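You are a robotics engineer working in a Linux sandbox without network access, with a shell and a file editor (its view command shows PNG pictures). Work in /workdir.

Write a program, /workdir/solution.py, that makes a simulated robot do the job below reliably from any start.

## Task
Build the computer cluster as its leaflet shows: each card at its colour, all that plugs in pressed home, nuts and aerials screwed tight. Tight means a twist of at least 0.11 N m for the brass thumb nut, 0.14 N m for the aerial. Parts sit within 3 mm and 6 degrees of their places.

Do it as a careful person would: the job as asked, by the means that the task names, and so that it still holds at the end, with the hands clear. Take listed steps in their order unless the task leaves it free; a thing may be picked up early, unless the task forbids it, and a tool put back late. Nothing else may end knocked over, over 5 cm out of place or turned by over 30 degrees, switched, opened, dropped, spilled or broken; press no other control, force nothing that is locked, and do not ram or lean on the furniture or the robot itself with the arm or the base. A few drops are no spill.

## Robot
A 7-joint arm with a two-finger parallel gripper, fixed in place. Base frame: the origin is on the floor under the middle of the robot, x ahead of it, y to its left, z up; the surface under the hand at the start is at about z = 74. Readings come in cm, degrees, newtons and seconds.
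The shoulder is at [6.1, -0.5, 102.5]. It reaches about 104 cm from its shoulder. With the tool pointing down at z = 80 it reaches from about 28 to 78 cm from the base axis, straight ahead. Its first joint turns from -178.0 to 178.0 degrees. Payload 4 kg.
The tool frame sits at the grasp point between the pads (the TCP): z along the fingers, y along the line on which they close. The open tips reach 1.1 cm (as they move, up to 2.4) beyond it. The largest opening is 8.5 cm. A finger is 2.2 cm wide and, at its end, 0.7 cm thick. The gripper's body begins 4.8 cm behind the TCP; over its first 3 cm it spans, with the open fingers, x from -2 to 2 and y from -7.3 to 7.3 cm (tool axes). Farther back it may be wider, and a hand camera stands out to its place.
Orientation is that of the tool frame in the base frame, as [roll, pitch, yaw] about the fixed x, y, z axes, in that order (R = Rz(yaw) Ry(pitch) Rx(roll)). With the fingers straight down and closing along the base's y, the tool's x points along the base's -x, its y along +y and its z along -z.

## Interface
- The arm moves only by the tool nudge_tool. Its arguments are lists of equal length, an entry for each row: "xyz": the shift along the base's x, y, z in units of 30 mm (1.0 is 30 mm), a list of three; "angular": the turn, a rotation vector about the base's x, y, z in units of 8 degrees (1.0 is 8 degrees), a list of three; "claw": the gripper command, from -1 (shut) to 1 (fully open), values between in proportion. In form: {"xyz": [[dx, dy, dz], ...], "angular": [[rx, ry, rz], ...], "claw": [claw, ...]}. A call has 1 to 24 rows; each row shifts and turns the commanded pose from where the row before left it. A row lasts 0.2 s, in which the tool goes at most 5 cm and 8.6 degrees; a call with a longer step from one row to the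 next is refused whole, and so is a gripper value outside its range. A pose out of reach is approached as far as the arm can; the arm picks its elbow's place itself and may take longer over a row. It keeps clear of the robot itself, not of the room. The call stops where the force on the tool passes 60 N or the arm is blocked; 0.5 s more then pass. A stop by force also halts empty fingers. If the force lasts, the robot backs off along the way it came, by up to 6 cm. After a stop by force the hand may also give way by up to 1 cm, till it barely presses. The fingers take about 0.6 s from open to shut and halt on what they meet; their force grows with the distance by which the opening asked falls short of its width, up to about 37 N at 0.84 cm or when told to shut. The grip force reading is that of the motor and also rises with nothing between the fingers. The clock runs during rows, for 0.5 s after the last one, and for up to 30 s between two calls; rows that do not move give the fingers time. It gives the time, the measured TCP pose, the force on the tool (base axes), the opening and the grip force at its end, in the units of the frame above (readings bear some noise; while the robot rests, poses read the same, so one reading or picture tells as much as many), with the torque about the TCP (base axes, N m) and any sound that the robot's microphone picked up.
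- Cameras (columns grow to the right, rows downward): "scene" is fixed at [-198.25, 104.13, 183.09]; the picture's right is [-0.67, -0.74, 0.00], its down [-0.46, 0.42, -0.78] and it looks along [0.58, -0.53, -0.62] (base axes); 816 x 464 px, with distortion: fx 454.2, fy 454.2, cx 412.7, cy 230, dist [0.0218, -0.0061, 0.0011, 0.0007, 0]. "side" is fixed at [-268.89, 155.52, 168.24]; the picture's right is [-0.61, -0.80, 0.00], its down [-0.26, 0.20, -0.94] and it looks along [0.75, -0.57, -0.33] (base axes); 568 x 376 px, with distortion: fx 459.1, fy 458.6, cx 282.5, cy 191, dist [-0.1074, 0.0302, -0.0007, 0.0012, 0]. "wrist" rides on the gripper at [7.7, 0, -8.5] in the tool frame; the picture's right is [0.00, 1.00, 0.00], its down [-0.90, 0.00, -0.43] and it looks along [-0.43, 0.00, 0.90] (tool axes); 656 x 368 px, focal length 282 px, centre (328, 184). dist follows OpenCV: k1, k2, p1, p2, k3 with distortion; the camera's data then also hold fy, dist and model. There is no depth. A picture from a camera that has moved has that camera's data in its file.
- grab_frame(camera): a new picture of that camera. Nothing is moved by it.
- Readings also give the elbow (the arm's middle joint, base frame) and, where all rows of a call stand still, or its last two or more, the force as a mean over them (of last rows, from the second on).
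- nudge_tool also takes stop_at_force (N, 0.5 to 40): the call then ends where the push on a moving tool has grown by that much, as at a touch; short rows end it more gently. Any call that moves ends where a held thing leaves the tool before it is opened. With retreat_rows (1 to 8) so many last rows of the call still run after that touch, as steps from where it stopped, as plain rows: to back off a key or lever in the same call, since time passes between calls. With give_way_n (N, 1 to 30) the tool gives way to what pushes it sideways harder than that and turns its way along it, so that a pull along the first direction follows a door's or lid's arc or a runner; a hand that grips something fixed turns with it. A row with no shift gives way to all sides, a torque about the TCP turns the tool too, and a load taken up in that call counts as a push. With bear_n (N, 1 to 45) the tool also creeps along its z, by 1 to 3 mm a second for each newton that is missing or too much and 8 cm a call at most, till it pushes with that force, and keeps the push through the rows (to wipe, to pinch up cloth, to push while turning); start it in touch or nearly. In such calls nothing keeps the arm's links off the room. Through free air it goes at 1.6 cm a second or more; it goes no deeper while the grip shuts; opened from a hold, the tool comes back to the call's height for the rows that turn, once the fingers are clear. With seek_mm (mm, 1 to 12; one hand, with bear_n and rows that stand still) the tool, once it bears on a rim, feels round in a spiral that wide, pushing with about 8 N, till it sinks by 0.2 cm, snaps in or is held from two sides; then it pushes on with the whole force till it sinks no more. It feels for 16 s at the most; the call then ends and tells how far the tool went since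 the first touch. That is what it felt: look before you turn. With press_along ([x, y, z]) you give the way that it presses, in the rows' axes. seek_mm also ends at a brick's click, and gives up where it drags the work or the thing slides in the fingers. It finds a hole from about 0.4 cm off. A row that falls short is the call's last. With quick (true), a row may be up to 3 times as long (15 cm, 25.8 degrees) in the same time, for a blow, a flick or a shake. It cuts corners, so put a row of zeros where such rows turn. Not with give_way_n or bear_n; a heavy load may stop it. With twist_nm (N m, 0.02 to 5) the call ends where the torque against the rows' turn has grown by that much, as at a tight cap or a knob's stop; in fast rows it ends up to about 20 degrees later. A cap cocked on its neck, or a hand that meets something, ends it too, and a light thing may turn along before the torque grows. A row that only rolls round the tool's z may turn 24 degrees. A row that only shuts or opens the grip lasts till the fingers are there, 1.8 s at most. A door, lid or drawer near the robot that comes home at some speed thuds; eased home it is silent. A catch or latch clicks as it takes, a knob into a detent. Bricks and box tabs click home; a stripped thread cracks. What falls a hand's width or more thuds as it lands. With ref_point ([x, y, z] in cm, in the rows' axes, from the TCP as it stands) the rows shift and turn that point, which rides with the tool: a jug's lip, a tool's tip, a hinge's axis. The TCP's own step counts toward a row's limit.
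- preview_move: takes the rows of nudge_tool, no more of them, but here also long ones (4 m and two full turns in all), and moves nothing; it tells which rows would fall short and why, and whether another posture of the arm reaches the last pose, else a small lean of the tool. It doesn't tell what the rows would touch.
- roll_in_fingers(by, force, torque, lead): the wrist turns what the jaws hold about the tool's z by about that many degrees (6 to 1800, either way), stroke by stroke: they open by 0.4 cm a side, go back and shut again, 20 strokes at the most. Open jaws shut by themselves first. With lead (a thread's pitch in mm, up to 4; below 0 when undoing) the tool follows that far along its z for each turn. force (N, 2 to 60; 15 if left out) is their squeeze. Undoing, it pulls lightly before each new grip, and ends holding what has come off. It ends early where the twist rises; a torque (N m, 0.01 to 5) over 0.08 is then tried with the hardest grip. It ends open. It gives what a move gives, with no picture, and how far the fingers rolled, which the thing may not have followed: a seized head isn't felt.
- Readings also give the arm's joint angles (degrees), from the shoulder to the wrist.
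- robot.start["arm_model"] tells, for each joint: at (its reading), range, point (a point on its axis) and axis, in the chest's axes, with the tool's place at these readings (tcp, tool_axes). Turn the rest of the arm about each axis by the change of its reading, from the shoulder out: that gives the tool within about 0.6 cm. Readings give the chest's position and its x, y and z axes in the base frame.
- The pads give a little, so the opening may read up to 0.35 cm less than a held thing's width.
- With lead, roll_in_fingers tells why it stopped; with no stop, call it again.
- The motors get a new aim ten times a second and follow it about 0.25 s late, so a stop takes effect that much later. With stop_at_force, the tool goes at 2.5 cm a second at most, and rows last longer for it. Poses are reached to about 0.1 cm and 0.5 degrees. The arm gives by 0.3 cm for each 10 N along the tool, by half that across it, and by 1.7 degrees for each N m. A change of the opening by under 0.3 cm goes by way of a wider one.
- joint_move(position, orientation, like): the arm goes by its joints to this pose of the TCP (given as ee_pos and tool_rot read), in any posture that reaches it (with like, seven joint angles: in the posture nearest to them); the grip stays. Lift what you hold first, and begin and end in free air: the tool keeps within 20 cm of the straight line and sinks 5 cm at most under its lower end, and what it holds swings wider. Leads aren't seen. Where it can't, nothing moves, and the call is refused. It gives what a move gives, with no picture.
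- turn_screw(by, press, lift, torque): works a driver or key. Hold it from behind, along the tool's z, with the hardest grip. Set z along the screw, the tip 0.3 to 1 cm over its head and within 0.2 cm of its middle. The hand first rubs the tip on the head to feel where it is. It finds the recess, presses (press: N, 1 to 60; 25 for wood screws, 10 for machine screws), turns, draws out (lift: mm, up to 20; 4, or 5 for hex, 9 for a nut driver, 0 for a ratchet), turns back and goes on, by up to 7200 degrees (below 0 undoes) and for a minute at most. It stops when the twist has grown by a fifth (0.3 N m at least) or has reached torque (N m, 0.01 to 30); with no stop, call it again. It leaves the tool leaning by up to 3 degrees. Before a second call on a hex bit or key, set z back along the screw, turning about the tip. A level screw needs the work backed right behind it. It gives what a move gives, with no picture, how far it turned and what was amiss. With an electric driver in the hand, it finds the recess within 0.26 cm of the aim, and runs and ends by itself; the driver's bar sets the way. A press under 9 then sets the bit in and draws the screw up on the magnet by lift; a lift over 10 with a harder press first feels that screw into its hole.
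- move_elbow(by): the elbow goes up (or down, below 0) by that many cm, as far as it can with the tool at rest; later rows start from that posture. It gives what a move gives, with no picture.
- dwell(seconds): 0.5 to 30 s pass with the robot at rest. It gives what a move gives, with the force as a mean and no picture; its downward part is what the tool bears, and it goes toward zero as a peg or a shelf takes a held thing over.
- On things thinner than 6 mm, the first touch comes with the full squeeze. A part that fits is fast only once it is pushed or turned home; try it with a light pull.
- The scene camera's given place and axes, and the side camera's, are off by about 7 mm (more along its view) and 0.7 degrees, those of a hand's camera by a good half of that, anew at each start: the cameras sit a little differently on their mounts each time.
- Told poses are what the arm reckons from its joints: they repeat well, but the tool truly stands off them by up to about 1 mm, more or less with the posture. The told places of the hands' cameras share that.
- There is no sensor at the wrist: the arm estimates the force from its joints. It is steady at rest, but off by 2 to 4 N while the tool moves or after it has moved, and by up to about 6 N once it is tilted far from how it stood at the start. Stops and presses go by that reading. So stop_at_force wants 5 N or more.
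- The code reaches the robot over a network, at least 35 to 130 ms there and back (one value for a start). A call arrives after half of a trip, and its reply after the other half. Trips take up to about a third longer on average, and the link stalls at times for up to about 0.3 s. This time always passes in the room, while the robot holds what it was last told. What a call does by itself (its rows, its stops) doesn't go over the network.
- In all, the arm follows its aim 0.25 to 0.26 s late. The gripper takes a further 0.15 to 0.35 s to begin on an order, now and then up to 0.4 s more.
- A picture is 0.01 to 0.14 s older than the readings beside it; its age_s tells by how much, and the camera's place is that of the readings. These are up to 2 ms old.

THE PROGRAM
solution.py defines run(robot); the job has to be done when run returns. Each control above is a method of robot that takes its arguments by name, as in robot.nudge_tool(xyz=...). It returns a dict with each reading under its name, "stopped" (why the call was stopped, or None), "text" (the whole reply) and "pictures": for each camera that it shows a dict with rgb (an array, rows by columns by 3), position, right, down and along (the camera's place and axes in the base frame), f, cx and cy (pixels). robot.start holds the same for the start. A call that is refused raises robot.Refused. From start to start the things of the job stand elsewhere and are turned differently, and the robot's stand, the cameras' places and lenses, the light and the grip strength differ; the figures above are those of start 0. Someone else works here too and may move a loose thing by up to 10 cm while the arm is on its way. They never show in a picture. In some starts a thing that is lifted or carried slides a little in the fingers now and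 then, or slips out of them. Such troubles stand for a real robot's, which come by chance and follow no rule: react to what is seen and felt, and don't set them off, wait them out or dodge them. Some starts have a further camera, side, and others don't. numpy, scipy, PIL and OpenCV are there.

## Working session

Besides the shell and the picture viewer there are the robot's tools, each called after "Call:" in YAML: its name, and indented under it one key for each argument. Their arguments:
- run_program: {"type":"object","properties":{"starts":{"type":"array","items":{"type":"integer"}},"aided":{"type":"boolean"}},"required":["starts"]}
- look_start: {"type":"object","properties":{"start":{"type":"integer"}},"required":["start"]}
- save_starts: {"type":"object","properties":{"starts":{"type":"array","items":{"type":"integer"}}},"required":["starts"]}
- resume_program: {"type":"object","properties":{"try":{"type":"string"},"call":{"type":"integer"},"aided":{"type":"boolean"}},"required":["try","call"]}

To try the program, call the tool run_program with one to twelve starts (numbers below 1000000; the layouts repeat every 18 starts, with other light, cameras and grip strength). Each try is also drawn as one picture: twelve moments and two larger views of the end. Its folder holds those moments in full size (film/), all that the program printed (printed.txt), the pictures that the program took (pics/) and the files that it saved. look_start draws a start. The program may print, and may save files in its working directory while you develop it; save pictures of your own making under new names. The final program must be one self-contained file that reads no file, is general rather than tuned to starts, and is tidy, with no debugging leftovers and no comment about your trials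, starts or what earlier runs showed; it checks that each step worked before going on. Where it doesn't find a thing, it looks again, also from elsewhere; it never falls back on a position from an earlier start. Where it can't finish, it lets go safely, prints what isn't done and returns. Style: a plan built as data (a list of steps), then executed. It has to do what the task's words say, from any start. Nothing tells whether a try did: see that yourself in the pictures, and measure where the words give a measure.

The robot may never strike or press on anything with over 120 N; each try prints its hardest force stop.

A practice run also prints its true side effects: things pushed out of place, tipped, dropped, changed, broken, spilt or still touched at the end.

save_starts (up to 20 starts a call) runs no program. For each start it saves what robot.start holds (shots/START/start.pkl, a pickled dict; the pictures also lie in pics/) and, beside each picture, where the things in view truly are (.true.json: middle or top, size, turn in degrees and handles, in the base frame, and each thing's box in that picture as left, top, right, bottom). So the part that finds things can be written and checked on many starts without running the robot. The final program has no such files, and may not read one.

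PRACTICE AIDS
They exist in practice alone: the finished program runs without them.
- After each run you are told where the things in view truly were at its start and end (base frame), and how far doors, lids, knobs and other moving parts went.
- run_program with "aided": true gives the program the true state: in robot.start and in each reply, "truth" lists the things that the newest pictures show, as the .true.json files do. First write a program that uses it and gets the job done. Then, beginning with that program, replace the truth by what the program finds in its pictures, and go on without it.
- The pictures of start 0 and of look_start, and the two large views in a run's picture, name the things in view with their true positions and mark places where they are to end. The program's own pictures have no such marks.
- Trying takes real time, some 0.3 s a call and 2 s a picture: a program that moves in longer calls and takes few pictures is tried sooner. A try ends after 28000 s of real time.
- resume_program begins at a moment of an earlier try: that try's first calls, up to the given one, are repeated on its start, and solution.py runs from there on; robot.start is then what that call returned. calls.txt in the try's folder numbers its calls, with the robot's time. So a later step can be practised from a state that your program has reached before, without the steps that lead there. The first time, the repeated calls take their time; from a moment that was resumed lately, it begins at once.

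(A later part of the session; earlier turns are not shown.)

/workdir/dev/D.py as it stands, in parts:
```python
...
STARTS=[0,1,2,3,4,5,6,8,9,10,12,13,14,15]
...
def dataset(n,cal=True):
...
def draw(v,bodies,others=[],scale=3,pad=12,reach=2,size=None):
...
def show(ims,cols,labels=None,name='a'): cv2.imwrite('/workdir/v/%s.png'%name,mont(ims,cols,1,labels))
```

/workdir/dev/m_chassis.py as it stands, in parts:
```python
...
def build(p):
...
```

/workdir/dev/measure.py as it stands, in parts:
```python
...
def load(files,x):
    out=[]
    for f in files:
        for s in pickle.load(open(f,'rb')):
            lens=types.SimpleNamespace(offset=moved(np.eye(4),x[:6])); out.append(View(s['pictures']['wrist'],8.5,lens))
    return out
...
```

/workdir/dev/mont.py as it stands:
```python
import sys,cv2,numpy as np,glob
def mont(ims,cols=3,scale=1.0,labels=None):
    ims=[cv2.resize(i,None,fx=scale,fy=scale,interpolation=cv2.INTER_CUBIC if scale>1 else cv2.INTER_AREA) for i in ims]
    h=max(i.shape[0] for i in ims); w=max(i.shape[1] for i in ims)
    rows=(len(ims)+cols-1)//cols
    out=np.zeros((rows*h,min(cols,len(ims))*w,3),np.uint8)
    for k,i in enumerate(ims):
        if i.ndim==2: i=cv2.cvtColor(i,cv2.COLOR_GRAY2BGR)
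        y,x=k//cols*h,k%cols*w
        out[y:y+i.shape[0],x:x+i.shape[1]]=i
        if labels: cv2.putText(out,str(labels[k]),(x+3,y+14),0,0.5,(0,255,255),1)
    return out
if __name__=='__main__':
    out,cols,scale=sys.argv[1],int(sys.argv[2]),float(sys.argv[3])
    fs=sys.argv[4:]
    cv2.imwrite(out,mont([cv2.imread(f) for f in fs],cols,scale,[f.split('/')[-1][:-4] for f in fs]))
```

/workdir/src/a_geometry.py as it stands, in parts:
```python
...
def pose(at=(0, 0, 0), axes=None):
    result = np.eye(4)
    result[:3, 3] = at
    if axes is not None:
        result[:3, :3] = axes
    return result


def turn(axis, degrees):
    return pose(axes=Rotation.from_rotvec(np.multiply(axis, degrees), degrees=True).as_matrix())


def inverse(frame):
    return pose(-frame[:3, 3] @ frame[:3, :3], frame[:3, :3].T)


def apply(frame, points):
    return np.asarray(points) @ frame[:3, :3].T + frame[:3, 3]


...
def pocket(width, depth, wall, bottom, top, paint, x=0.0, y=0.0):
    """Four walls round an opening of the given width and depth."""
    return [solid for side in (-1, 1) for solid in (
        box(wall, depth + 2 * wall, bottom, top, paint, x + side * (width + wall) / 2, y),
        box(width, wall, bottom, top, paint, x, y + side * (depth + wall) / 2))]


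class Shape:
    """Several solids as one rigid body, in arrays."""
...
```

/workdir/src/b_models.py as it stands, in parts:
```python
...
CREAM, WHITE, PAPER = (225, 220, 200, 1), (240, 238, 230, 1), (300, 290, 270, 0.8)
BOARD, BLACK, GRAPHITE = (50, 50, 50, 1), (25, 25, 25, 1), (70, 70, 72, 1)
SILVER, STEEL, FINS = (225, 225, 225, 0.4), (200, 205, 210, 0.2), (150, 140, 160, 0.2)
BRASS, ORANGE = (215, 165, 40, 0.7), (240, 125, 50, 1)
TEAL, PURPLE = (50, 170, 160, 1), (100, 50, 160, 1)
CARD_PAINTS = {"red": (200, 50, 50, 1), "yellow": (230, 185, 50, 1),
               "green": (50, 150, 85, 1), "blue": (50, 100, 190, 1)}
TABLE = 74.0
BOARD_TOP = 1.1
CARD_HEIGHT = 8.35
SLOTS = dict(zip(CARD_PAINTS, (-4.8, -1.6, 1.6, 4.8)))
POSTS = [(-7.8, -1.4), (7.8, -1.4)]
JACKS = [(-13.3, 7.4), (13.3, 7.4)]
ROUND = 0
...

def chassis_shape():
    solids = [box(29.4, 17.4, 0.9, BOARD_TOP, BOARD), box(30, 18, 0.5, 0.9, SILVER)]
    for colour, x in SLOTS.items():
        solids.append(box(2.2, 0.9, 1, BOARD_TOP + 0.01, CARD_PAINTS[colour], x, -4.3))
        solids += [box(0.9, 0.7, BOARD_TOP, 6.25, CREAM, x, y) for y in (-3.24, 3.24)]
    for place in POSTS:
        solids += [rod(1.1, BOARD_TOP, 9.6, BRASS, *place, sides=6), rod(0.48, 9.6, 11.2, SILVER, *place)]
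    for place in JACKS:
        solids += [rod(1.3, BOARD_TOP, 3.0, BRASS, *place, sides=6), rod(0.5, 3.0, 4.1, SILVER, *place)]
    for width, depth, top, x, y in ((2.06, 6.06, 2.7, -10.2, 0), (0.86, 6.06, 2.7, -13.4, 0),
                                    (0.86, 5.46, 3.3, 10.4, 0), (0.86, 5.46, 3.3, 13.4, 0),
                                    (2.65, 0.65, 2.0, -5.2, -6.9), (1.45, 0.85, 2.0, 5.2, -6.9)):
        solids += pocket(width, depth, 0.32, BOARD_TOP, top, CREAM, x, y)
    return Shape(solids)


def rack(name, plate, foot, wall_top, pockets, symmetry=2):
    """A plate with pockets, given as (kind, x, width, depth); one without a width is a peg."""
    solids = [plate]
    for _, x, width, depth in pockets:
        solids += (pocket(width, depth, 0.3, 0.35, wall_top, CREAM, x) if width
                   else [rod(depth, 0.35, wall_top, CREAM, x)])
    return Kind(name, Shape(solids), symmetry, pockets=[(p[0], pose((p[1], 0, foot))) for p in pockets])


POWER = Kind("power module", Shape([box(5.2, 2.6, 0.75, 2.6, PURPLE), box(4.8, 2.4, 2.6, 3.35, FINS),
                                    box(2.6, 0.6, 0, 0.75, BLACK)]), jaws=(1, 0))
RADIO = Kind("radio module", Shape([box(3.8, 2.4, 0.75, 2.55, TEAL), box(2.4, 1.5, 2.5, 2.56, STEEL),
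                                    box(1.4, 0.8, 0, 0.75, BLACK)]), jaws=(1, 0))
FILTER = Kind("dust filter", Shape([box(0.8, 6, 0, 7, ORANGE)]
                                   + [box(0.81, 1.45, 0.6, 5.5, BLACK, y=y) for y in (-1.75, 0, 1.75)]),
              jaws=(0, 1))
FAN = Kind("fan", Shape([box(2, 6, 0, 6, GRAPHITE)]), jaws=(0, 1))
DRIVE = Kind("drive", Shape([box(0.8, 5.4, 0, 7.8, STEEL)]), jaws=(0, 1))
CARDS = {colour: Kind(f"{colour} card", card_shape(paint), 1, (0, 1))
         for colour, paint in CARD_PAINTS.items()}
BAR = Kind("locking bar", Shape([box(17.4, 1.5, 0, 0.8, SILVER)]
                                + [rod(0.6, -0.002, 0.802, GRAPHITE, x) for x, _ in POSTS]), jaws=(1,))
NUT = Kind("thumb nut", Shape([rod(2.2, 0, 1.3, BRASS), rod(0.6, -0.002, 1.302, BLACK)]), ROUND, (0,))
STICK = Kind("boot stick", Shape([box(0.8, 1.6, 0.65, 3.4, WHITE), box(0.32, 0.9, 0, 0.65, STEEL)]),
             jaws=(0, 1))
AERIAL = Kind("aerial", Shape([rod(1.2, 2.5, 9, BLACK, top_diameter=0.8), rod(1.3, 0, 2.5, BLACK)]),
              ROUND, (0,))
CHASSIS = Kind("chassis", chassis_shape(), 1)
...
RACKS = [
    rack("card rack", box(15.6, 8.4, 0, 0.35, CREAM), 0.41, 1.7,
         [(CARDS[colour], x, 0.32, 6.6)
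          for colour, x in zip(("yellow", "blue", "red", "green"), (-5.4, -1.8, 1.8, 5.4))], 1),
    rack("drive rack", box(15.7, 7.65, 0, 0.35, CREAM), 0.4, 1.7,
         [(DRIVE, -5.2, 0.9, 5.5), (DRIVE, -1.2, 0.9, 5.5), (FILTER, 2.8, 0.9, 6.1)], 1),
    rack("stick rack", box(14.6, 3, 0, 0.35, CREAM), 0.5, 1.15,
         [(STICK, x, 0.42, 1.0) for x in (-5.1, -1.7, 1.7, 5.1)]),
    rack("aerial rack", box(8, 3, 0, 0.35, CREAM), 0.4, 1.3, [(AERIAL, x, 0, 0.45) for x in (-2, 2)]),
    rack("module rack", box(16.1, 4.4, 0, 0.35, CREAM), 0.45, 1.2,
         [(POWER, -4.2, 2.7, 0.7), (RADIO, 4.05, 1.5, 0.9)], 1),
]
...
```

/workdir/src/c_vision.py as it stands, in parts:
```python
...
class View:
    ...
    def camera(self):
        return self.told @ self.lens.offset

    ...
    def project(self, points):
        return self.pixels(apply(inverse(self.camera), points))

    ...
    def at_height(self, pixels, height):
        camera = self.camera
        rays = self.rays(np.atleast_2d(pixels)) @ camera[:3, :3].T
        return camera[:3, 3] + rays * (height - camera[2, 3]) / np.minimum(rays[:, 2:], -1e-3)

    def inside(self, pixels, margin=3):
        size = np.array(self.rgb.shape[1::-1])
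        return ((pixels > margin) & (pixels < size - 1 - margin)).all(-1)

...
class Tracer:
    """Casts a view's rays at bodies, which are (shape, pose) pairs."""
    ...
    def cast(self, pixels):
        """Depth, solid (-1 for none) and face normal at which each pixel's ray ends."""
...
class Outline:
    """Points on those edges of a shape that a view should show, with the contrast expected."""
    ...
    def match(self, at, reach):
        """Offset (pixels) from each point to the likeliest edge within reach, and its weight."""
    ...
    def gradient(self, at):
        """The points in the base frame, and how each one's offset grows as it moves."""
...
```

View /workdir/v/a.png

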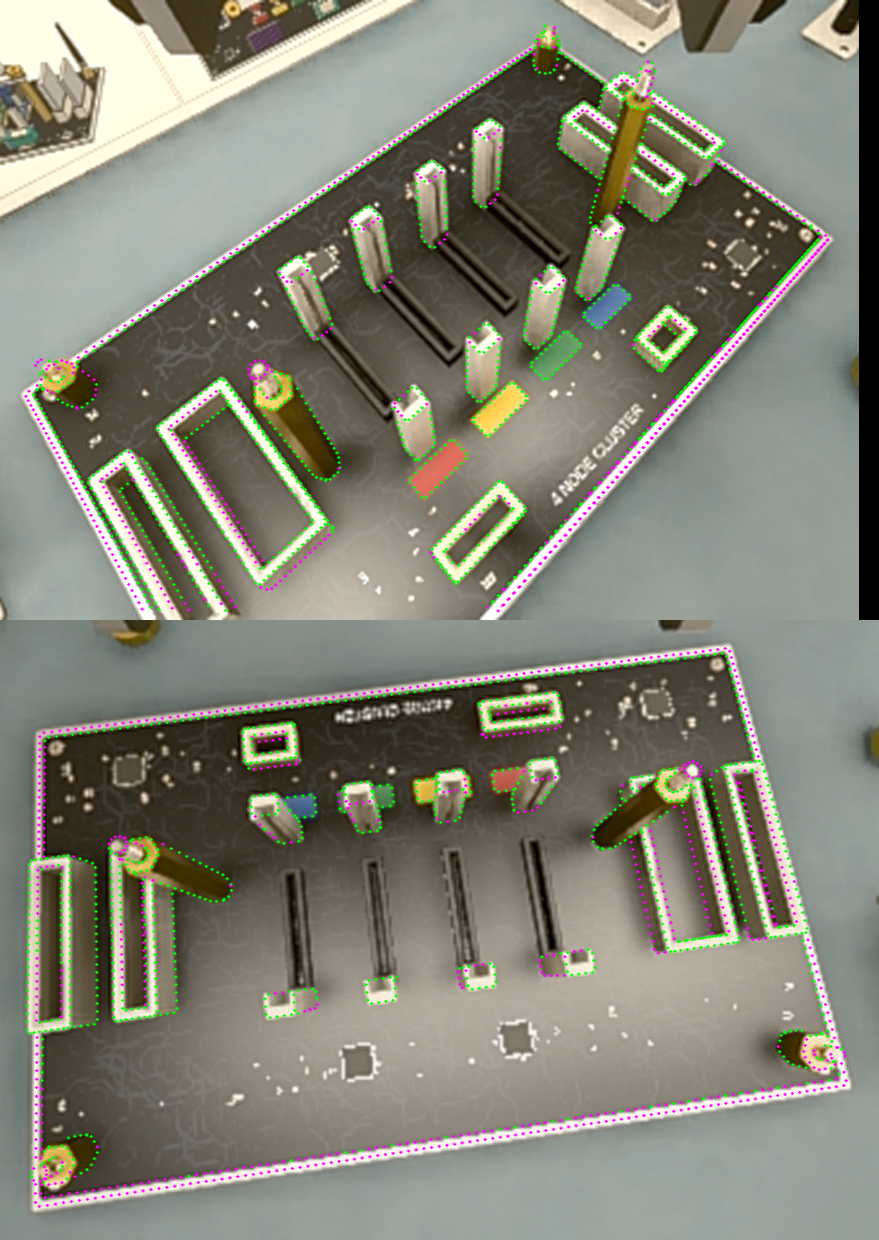

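```bash
cd /workdir/dev && cat > t4.py <<'E'
from D import *
NS=lambda p:types.SimpleNamespace(**p)
def param_step(build,par,cases,reach,free=None):
    free=free or list(par); S=build(par); dE=[(build({**par,k:par[k]+1e-3}).edges-S.edges)/1e-3 for k in free]; n=len(free)
    H=np.eye(n)/.1**2; g=np.zeros(n)
    for at,vs,oth in cases:
        for v in vs:
            o=Outline(v,S,at,oth,3)
            if not len(o.points): continue
            off,w=o.match(at,reach); P,G=o.gradient(at); G=G@at[:3,:3]; w=w/(1+(off/(.3*reach))**2)
            J=np.array([((d[o.edge,0]*(1-o.share[:,None])+d[o.edge,1]*o.share[:,None])*G).sum(1) for d in dE]).T
            H+=J.T@(J*w[:,None]); g+=J.T@(w*off)
    for k,d in zip(free,np.linalg.solve(H,g)): par[k]+=d*1.3
def fmt(par): return ' '.join('%s=%.3f'%kv for kv in par.items())
def chassis(p):
    p=NS(p); B=1.1
    S=[box(p.bw,p.bd,p.ph,B,BOARD),box(p.pw,p.pd,p.p0,p.ph,SILVER)]
    for c,x in SLOTS.items():
        x=x/3.2*p.pitch
        S.append(box(p.lw,p.ld,1,B+.01,CARD_PAINTS[c],x,p.ly)); S+=[box(p.rw,p.rd,B,p.rh,CREAM,x,y) for y in(-p.ry,p.ry)]
    for s in(-1,1):
        S+=[rod(p.pD,B,p.pH,BRASS,s*p.px,p.py,6),rod(p.sD,p.pH,p.sH,SILVER,s*p.px,p.py),rod(p.jD,B,p.jH,BRASS,s*p.jx,p.jy,6),rod(p.jsD,p.jH,p.jsH,SILVER,s*p.jx,p.jy)]
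    for w,d,t,x,y in((2,6,p.h1,p.x1,0),(.8,6,p.h1,p.x2,0),(.8,5.4,p.h2,p.x3,0),(.8,5.4,p.h2,p.x4,0),(2.6,.6,p.h3,p.x5,p.y5),(1.4,.8,p.h3,p.x6,p.y6)):
        S+=pocket(w+p.cl,d+p.cl,p.wall,B,t,CREAM,x,y)
    return Shape(S)
if __name__=='__main__':
    par=dict(bw=29.5,bd=17.5,ph=.9,pw=30.3,pd=18.3,p0=.3,pitch=3.2,lw=2.2,ld=.9,ly=-4.3,rw=.9,rd=.7,rh=6.25,ry=3.24,pD=1.1,pH=9.6,px=7.8,py=-1.4,sD=.48,sH=11.1,jD=1.3,jH=3,jx=13.3,jy=7.4,jsD=.5,jsH=4,h1=2.7,h2=3.3,h3=2,x1=-10.2,x2=-13.4,x3=10.4,x4=13.4,x5=-5.2,x6=5.2,y5=-6.9,y6=-6.9,cl=.06,wall=.32)
    cal=pickle.load(open('../data/cal.pkl','rb')); cases=[]
    for n in STARTS:
        Vs,T=dataset(n); cases.append([cal[n][1],[v for v in Vs if v.tag in('survey','cal')],[(k.shape,a) for k,a in T if k is not CHASSIS]])
    for reach in(2,2,1.5,1.5,1.5,1.5):
        S=chassis(par)
        for c in cases:
            c[0][2,3]=74; c[0]=fit(S,c[0],c[1],c[2],(1,1,.3,.1,.1,3),(3,reach,reach),lens_slack=[.4,.4,.6,.5,.5,.5])
        param_step(chassis,par,[c for c,n in zip(cases,STARTS) if n not in(5,12,13,14)],reach)
    print(fmt(par)); print(np.array([c[0][2,3]-74 for c in cases]))
    pickle.dump({n:(c[1][0].lens.offset,c[0]) for n,c in zip(STARTS,cases)},open('../data/cal.pkl','wb'))
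E
time python t4.py
```

```text
bw=29.534 bd=17.543 ph=0.924 pw=30.305 pd=18.316 p0=0.815 pitch=3.202 lw=2.238 ld=0.937 ly=-4.302 rw=0.949 rd=0.756 rh=6.232 ry=3.228 pD=1.095 pH=9.646 px=7.805 py=-1.395 sD=0.475 sH=11.016 jD=1.329 jH=3.025 jx=13.260 jy=7.406 jsD=0.543 jsH=4.018 h1=2.650 h2=3.226 h3=1.951 x1=-10.196 x2=-13.390 x3=10.404 x4=13.404 x5=-5.205 x6=5.194 y5=-6.905 y6=-6.905 cl=0.017 wall=0.346
[-0.044 -0.061 -0.024  0.039 -0.077 -0.133 -0.101 -0.049 -0.094  0.001 -0.085 -0.017 -0.056 -0.037]
real	1m25.519s
user	1m23.541s
sys	0m0.865s
```

```bash
cd /workdir && python - <<'E'
p='/workdir/src/b_models.py'
s=open(p).read()
a=s.index('def chassis_shape'); b=s.index('def rack(')
s=s[:a]+'''def chassis_shape():
    solids = [box(29.55, 17.55, 0, BOARD_TOP, BOARD), box(30.3, 18.3, 0.78, 0.89, SILVER)]
    for colour, x in SLOTS.items():
        solids.append(box(2.22, 0.92, 1, BOARD_TOP + 0.01, CARD_PAINTS[colour], x, -4.3))
        solids += [box(0.94, 0.75, BOARD_TOP, 6.2, CREAM, x, y) for y in (-3.23, 3.23)]
    for place in POSTS:
        solids += [rod(1.1, BOARD_TOP, 9.6, BRASS, *place, sides=6), rod(0.48, 9.6, 11, SILVER, *place)]
    for place in JACKS:
        solids += [rod(1.32, BOARD_TOP, 3, BRASS, *place, sides=6), rod(0.54, 3, 4, SILVER, *place)]
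    for width, depth, top, x, y in ((2, 6, 2.6, -10.2, 0), (0.8, 6, 2.6, -13.4, 0),
                                    (0.8, 5.4, 3.2, 10.4, 0), (0.8, 5.4, 3.2, 13.4, 0),
                                    (2.6, 0.6, 1.9, -5.2, -6.9), (1.4, 0.8, 1.9, 5.2, -6.9)):
        solids += pocket(width + 0.03, depth + 0.03, 0.34, BOARD_TOP, top, CREAM, x, y)
    return Shape(solids)


'''+s[b:]
s=s.replace('BOARD_TOP = 1.1','BOARD_TOP = 1.06').replace('13.3, 7.4','13.26, 7.4')
open(p,'w').write(s)
E
cd dev; cat > t5.py <<'E'
from t4 import *
cal=pickle.load(open('../data/cal.pkl','rb')); data={}
for n in STARTS:
    Vs,T=dataset(n); vs=[v for v in Vs if v.tag in('survey','cal')]; tr=[a for k,a in T if k is CHASSIS][0]; a=cal[n][1].copy(); a[2,3]=74
    a=fit(CHASSIS.shape,a,vs,[(k.shape,a) for k,a in T if k is not CHASSIS],(1,1,.02,.1,.1,3),(3,2,1.5,1.5),lens_slack=[.4,.4,.6,.5,.5,.5]); cal[n]=(vs[0].lens.offset,a)
    if n not in(5,12,13,14): data[n]=(vs+[v for v in Vs if v.tag=='pre'][:1],[(k,pose(a[:3,3]-tr[:3,3])@b) for k,b in T],a[2,3])
pickle.dump(cal,open('../data/cal.pkl','wb')); print(np.array([c[1][2,3]-74 for c in cal.values()]))
ims=[]
def job(name,build,par,where,slack=(.5,.5,1e-3,1e-3,1e-3,3)):
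    cases=[]
    for n,(vs,T,z) in data.items():
        for at,skip in where(T,z):
            near=sorted([v for v in vs if v.inside(v.project(at[:3,3]),10)],key=lambda v:norm(v.camera[:3,3]-at[:3,3]))[:5]
            if near: cases.append([at,near,[(k.shape,a) for k,a in T if a is not skip and norm(a[:3,3]-at[:3,3])<25]])
    for reach in(3,2.5,2,2,1.5,1.5):
        S=build(par)
        for c in cases: c[0]=fit(S,c[0],c[1],c[2],slack,(reach,reach))
        param_step(build,par,cases,reach)
    print(name,fmt(par),flush=True); c=min(cases,key=lambda c:norm(c[1][0].camera[:3,3]-c[0][:3,3])+100*(c[1][0].project(c[0][:3,3])[1]>230)); ims.append(draw(c[1][0],[(build(par),c[0])],c[2],size=(330,260)))
def part(*kinds): return lambda T,z:[(a,a) for k,a in T if k in kinds]
def onz(k0,h=0): return lambda T,z:[(pose((a[0,3],a[1,3],z+h),a[:3,:3]),a) for k,a in T if k is k0 and a[2,2]>.9]
def rk(kind,dx):
    def f(T,z):
        L=[a for k,a in T if k is kind]
        if not L: return []
        a=min(L,key=lambda a:a[:3,3]@U); return [(pose(np.r_[a[:2,3],z]-U*dx)@turn(EZ,-45),None)]
    return f
def R(p,pk): p=NS(p); return rack('',box(p.w,p.d,0,p.h,CREAM,p.x),0,p.top,pk(p)).shape
job('cardrack',lambda p:R(p,lambda p:[(0,k*p.pitch,p.sw,p.sd) for k in(-1.5,-.5,.5,1.5)]),dict(w=15.6,d=8.4,h=.35,x=0,top=1.7,pitch=3.6,sw=.32,sd=6.6),rk(CARDS['yellow'],-5.4))
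job('driverack',lambda p:R(p,lambda p:[(0,-1.2-p.pitch,p.sw,p.sd),(0,-1.2,p.sw,p.sd),(0,-1.2+p.pitch,p.sw,p.sd+.6)]),dict(w=15.7,d=7.65,h=.35,x=0,top=1.7,pitch=4,sw=.9,sd=5.5),rk(FILTER,2.8))
job('stickrack',lambda p:R(p,lambda p:[(0,k*p.pitch,p.sw,p.sd) for k in(-1.5,-.5,.5,1.5)]),dict(w=14.6,d=3,h=.35,x=0,top=1.15,pitch=3.4,sw=.42,sd=1),rk(STICK,-5.1))
job('aerrack',lambda p:R({**p,'top':1.3,'x':0},lambda p:[(0,k*4,0,.45) for k in(-.5,.5)]),dict(w=8,d=3,h=.35),lambda T,z:[(pose(U*1.7-V*10.56)@a,None) for a,_ in rk(FILTER,0)(T,z)])
job('modrack',lambda p:R({**p,'x':0},lambda p:[(0,p.x1,2.6+p.c,.6+p.c),(0,p.x2,1.4+p.c,.8+p.c)]),dict(w=16.1,d=4.4,h=.35,top=1.2,x1=-4.2,x2=4.05,c=.1),lambda T,z:[(pose(-U*2.8-V*21.6)@a,None) for a,_ in rk(FILTER,0)(T,z)])
B=lambda f:(lambda p:Shape(f(NS(p))))
job('power',B(lambda p:[box(p.w,p.d,p.z0,p.z1,PURPLE),box(p.fw,p.fd,p.z1,p.z2,FINS),box(2.6,.6,0,.75,BLACK)]),dict(w=5.2,d=2.6,z0=.75,z1=2.6,fw=4.8,fd=2.4,z2=3.35),onz(POWER))
job('radio',B(lambda p:[box(p.w,p.d,p.z0,p.z1,TEAL),box(p.fw,p.fd,2,p.z1+.01,STEEL),box(1.4,.8,0,.75,BLACK)]),dict(w=3.8,d=2.4,z0=.75,z1=2.55,fw=2.4,fd=1.5),onz(RADIO))
job('fan',B(lambda p:[box(p.w,p.d,p.z0,p.z1,GRAPHITE)]),dict(w=2,d=6,z0=0,z1=6),onz(FAN))
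job('stick',B(lambda p:[box(p.w,p.d,p.z0,p.z1,WHITE)]),dict(w=.8,d=1.6,z0=.65,z1=3.4),onz(STICK,.5))
job('nut',B(lambda p:[rod(p.w,0,p.z1,BRASS),rod(p.d,0,p.z1+.002,BLACK)]),dict(w=2.2,d=.6,z1=1.3),onz(NUT))
job('aerial',B(lambda p:[rod(p.d1,2.5,p.z1,BLACK,top_diameter=p.d2),rod(p.d0,0,2.5,BLACK)]),dict(d0=1.3,d1=1.2,d2=.8,z1=9),onz(AERIAL,.4))
job('bar',B(lambda p:[box(p.w,p.d,0,p.z1,SILVER)]+[rod(p.D,0,p.z1+.002,GRAPHITE,s*p.x) for s in(-1,1)]),dict(w=17.4,d=1.5,z1=.8,D=.6,x=7.8),onz(BAR))
show(ims,4)
E
rm -f ../v/a.png; time python t5.py
```

```text
[-0.005 -0.013  0.009  0.048 -0.026 -0.046 -0.049 -0.009 -0.044  0.028 -0.035  0.011 -0.01   0.   ]
cardrack w=15.574 d=8.395 h=0.360 x=0.028 top=1.704 pitch=3.604 sw=0.170 sd=6.469
driverack w=15.616 d=7.592 h=0.327 x=-0.005 top=1.691 pitch=4.004 sw=0.895 sd=5.522
stickrack w=14.974 d=3.001 h=0.360 x=0.000 top=1.280 pitch=3.402 sw=0.254 sd=0.843
aerrack w=8.015 d=2.955 h=0.344
modrack w=16.013 d=4.372 h=0.374 top=1.232 x1=-4.189 x2=4.021 c=0.073
power w=5.060 d=2.489 z0=0.710 z1=2.586 fw=4.656 fd=2.431 z2=3.343
radio w=3.731 d=2.364 z0=0.786 z1=2.546 fw=2.456 fd=1.542
fan w=1.990 d=5.865 z0=0.092 z1=5.936
stick w=0.776 d=1.566 z0=0.758 z1=3.380
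nut w=2.178 d=0.578 z1=1.276
aerial d0=1.241 d1=1.222 d2=0.727 z1=8.862
bar w=17.345 d=1.480 z1=0.754 D=0.555 x=7.799
real	0m54.649s
user	0m51.811s
sys	0m0.687s
```

View /workdir/v/a.png

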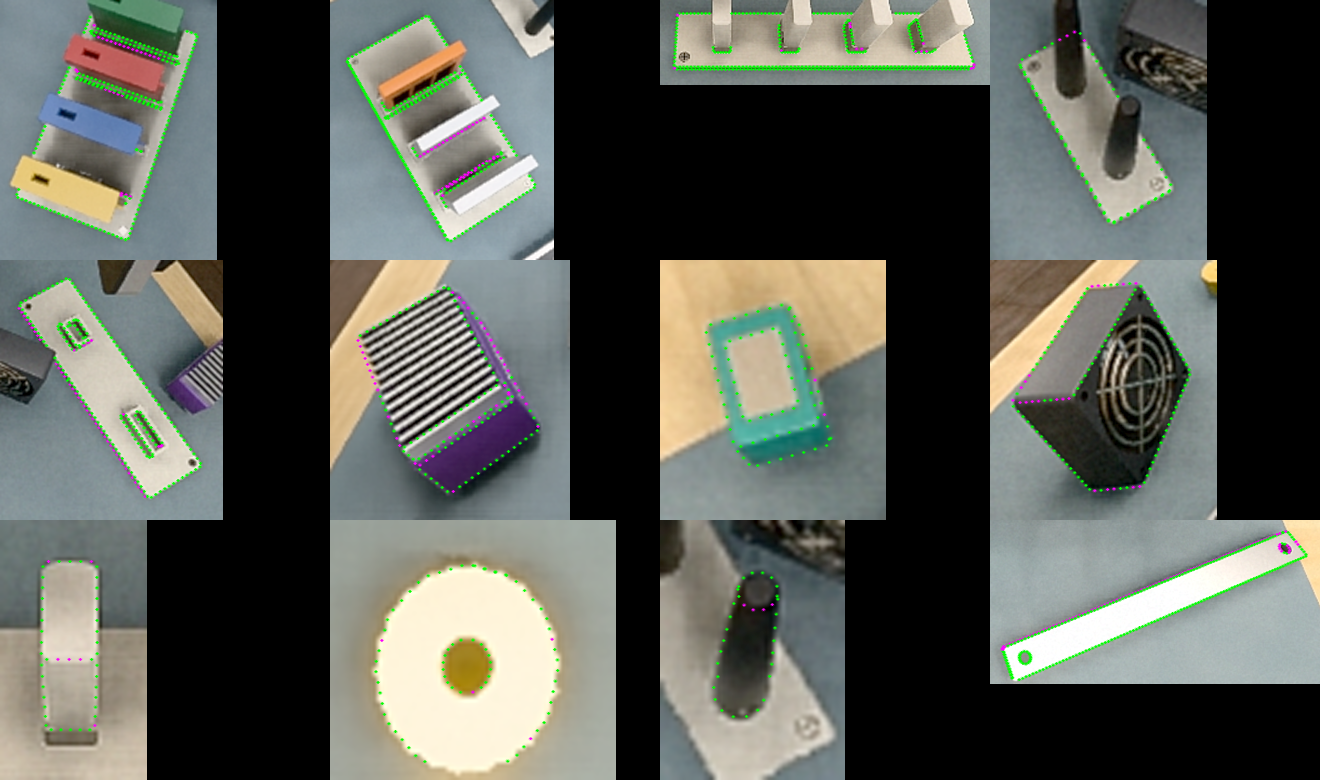

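```bash
cd /workdir && python - <<'E'
p='/workdir/src/b_models.py'
s=open(p).read()
for a,b in [('x, 0.32, 6.6','x, 0.22, 6.5'),('box(15.7, 7.65','box(15.6, 7.6'),('box(14.6, 3, 0, 0.35, CREAM), 0.5, 1.15','box(15, 3, 0, 0.35, CREAM), 0.5, 1.25'),('x, 0.42, 1.0','x, 0.3, 0.86'),('box(16.1, 4.4','box(16, 4.4'),('RADIO, 4.05','RADIO, 4'),
 ('box(5.2, 2.6, 0.75, 2.6, PURPLE), box(4.8, 2.4','box(5.1, 2.54, 0.75, 2.6, PURPLE), box(4.7, 2.42'),('box(3.8, 2.4, 0.75','box(3.75, 2.37, 0.77'),('box(2.4, 1.5, 2.5','box(2.45, 1.53, 2.5'),('box(1.4, 0.8, 0, 0.75','box(1.4, 0.8, 0, 0.77'),('box(2, 6, 0, 6, G','box(2, 5.9, 0, 5.94, G'),
 ('box(0.8, 1.6, 0.65, 3.4, WHITE), box(0.32, 0.9, 0, 0.65','box(0.79, 1.58, 0.75, 3.38, WHITE), box(0.28, 0.84, 0, 0.75'),('rod(1.2, 2.5, 9, BLACK, top_diameter=0.8), rod(1.3,','rod(1.22, 2.5, 8.9, BLACK, top_diameter=0.75), rod(1.26,'),('rod(0.6, -0.002, 0.802','rod(0.56, -0.002, 0.782'),('box(17.4, 1.5, 0, 0.8,','box(17.37, 1.49, 0, 0.78,')]:
    assert a in s,a
    s=s.replace(a,b)
open(p,'w').write(s)
E
cd dev; cat > t6.py <<'E'
from D import *
import collections
cal=pickle.load(open('../data/cal.pkl','rb')); acc=collections.defaultdict(list)
grid=np.mgrid[4:652:2,4:364:2].reshape(2,-1).T.astype(float)
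for n in STARTS:
    Vs,T=dataset(n); tr=[a for k,a in T if k is CHASSIS][0]; T=[(k,pose(cal[n][1][:3,3]-tr[:3,3])@a) for k,a in T]
    f=[a for k,a in T if k is FILTER][0]; f=pose(np.r_[f[:2,3],74])@turn(EZ,-45)
    T+=[(RACKS[k],f@pose((x-29.3,y-8.58,0))) for k,(x,y) in enumerate(((-26.53,6.53),(26.5,8.58),(-26.53,-13),(31,-1.98),(26.5,-13.03)))]
    B=[(k.shape,a) for k,a in T]; names=[(k.name,i) for k,a in T for i in range(len(k.shape.solids))]; mats=[]; rows=[]
    for v in Vs:
        if v.tag not in('survey','cal'): continue
        d,s,nr=Tracer(v,B).cast(grid); col=v.smooth[grid[:,1].astype(int),grid[:,0].astype(int)]; up=nr@inverse(v.camera)[:3,2]
        key=(s*3+np.round(up)).reshape(324,180).astype(np.float32); inner=(cv2.erode(key,None)==cv2.dilate(key,None)).ravel()
        p=apply(inverse(f),v.at_height(grid,74))+[29.3,8.58,0]
        m=inner&(s<0)&(abs(p[:,0])<35)&(p[:,1]>-18)&(p[:,1]<12); mats.append(np.median(col[m],0)); rows.append((('mat',0,1),col[m][::20]))
        rows.append((('wood',0,1),col[inner&(s<0)&(p[:,0]>39)&(p[:,0]<55)&(p[:,1]>-18)&(p[:,1]<12)][::5]))
        for k in np.unique(s[(s>=0)&(s<len(names))]):
            if names[k][1]<(2 if 'module' in names[k][0] and 'rack' not in names[k][0] else 1):
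                for t in(0,1): rows.append((names[k]+(t,),col[inner&(s==k)&(np.round(up)==t)][::1+9*('chassis' in names[k][0])]))
    mat=np.median(mats,0); print(n,mat.round(),np.array(mats)[:,1].round())
    for k,c in rows: acc[k].append(c*np.array([120,140,145])/mat)
for k in sorted(acc):
    c=np.vstack(acc[k]); L=np.log(c+15); b=L.mean(1); ch=L-b[:,None]
    if len(c): print(k,np.median(c,0).round(),'bright',(np.exp(np.percentile(b,(5,50,95)))-15).round(),'chroma',np.median(ch,0).round(2),'sd',ch.std(0).round(2))
E
python t6.py
```

```text
0 [128. 141. 140.] [144. 163. 148. 151. 141. 141. 123. 133. 140. 139.]
1 [126. 141. 145.] [159. 148. 154. 135. 148. 121. 120. 132. 133. 151.]
2 [115. 126. 125.] [140. 135. 149. 127. 125. 109. 123. 125. 131. 126.]
3 [111. 128. 133.] [128. 147. 142. 114. 128. 124. 110. 120. 128. 128.]
4 [135. 147. 140.] [149. 163. 148. 147. 149. 142. 133. 139. 121. 156. 142.]
5 [119. 128. 124.] [138. 132. 142. 129. 127. 108. 111. 124. 126. 143.]
6 [139. 161. 175.] [148. 171. 173. 167. 167. 142. 142. 150. 151. 161. 178.]
8 [102. 119. 123.] [117. 143. 126. 119. 115. 113. 100. 118. 125. 121. 123.]
9 [105. 124. 133.] [123. 118. 139. 115. 116. 137. 124. 134. 131. 114. 136.]
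10 [101. 111. 115.] [110. 122. 112. 121. 109. 110. 104. 106. 113. 113.]
12 [122. 142. 147.] [142. 159. 151. 163. 144. 124. 123. 127. 130. 141. 151.]
13 [119. 144. 155.] [149. 163. 160. 151. 142. 137. 146. 129. 129. 136.]
14 [116. 132. 135.] [132. 149. 133. 131. 126. 129. 119. 129. 133. 139. 143.]
15 [119. 132. 134.] [141. 137. 146. 132. 133. 110. 121. 126. 127. 127. 133.]
('aerial', 0, 0) [12. 11.  6.] bright [ 4.  9. 20.] chroma [ 0.11  0.03 -0.14] sd [0.1  0.04 0.12]
('aerial', 0, 1) [37. 34. 30.] bright [20. 34. 39.] chroma [ 0.07  0.   -0.07] sd [0.06 0.02 0.06]
('aerial rack', 0, 1) [177. 172. 155.] bright [  8. 168. 211.] chroma [ 0.05  0.02 -0.07] sd [0.04 0.02 0.04]
('blue card', 0, 0) [16. 46. 84.] bright [22. 43. 58.] chroma [-0.54  0.02  0.55] sd [0.14 0.09 0.09]
('blue card', 0, 1) [ 90. 135. 219.] bright [119. 136. 189.] chroma [-0.34 -0.02  0.36] sd [0.09 0.02 0.08]
('boot stick', 0, 0) [153. 150. 136.] bright [113. 146. 180.] chroma [ 0.04  0.02 -0.07] sd [0.01 0.   0.01]
('boot stick', 0, 1) [244. 249. 240.] bright [217. 246. 285.] chroma [ 0.01  0.01 -0.03] sd [0.02 0.01 0.02]
('card rack', 0, 1) [171. 165. 148.] bright [ 77. 161. 226.] chroma [ 0.05  0.02 -0.08] sd [0.02 0.01 0.02]
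('chassis', 0, 1) [68. 68. 67.] bright [ 20.  68. 159.] chroma [ 0.01  0.01 -0.01] sd [0.04 0.01 0.04]
('drive', 0, 0) [ 96. 102. 100.] bright [ 64.  99. 120.] chroma [-0.02  0.02 -0.  ] sd [0.03 0.01 0.03]
('drive', 0, 1) [176. 177. 172.] bright [154. 175. 280.] chroma [ 0.01  0.01 -0.02] sd [0.01 0.   0.02]
('drive rack', 0, 1) [196. 190. 172.] bright [107. 186. 223.] chroma [ 0.05  0.02 -0.07] sd [0.01 0.   0.02]
('dust filter', 0, 0) [151.  78.   6.] bright [42. 54. 70.] chroma [ 0.88  0.3  -1.18] sd [0.09 0.07 0.15]
('dust filter', 0, 1) [250. 154.  87.] bright [ 98. 149. 175.] chroma [ 0.47  0.01 -0.47] sd [0.13 0.07 0.2 ]
('fan', 0, 0) [30. 31. 26.] bright [ 7. 29. 90.] chroma [ 0.03  0.04 -0.07] sd [0.11 0.03 0.11]
('fan', 0, 1) [88. 90. 90.] bright [ 58.  89. 134.] chroma [-0.01  0.    0.01] sd [0.02 0.   0.02]
('green card', 0, 0) [12. 74. 35.] bright [26. 35. 50.] chroma [-0.58  0.58  0.01] sd [0.1  0.08 0.07]
('green card', 0, 1) [ 94. 175. 118.] bright [101. 125. 168.] chroma [-0.25  0.3  -0.05] sd [0.07 0.07 0.01]
('locking bar', 0, 0) [56. 66. 68.] bright [54. 63. 81.] chroma [-0.11  0.04  0.07] sd [0.05 0.01 0.04]
('locking bar', 0, 1) [213. 214. 208.] bright [152. 212. 267.] chroma [ 0.01  0.01 -0.02] sd [0.02 0.01 0.02]
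('mat', 0, 1) [120. 139. 144.] bright [ 97. 134. 159.] chroma [-0.1   0.04  0.07] sd [0.04 0.02 0.05]
('module rack', 0, 1) [213. 206. 186.] bright [169. 201. 231.] chroma [ 0.05  0.02 -0.08] sd [0.01 0.   0.01]
('power module', 0, 0) [53. 28. 80.] bright [ 31.  50. 110.] chroma [ 0.04 -0.41  0.37] sd [0.05 0.19 0.16]
('power module', 0, 1) [132.  99. 179.] bright [109. 130. 232.] chroma [ 0.01 -0.25  0.24] sd [0.02 0.11 0.1 ]
('power module', 1, 0) [71. 71. 84.] bright [ 27.  75. 112.] chroma [-0.02 -0.01  0.07] sd [0.06 0.11 0.1 ]
('power module', 1, 1) [129. 128. 124.] bright [ 40. 127. 201.] chroma [ 0.01  0.   -0.01] sd [0.02 0.07 0.06]
('radio module', 0, 0) [22. 89. 82.] bright [ 34.  56. 112.] chroma [-0.59  0.34  0.27] sd [0.34 0.17 0.18]
('radio module', 0, 1) [ 69. 180. 170.] bright [101. 131. 145.] chroma [-0.55  0.3   0.25] sd [0.08 0.04 0.04]
('radio module', 1, 1) [170. 158. 134.] bright [121. 153. 243.] chroma [ 0.1   0.03 -0.12] sd [0.03 0.01 0.04]
('red card', 0, 0) [73. 13.  2.] bright [15. 20. 39.] chroma [ 0.91 -0.21 -0.71] sd [0.11 0.07 0.09]
('red card', 0, 1) [235.  90.  80.] bright [103. 120. 179.] chroma [ 0.59 -0.25 -0.34] sd [0.16 0.06 0.1 ]
('stick rack', 0, 1) [211. 206. 187.] bright [157. 201. 233.] chroma [ 0.05  0.02 -0.07] sd [0.01 0.   0.01]
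('thumb nut', 0, 0) [75. 69. 14.] bright [35. 46. 63.] chroma [ 0.42  0.33 -0.75] sd [0.14 0.1  0.24]
('thumb nut', 0, 1) [204. 163.  53.] bright [ 68. 123. 226.] chroma [ 0.46  0.25 -0.71] sd [0.16 0.1  0.27]
('wood', 0, 1) [206. 174. 120.] bright [114. 163. 194.] chroma [ 0.22  0.06 -0.28] sd [0.06 0.01 0.07]
('yellow card', 0, 0) [125.  99.  13.] bright [ 42.  63. 104.] chroma [ 0.63  0.42 -1.05] sd [0.09 0.08 0.17]
('yellow card', 0, 1) [244. 213. 125.] bright [170. 187. 219.] chroma [ 0.25  0.13 -0.37] sd [0.06 0.03 0.07]
```

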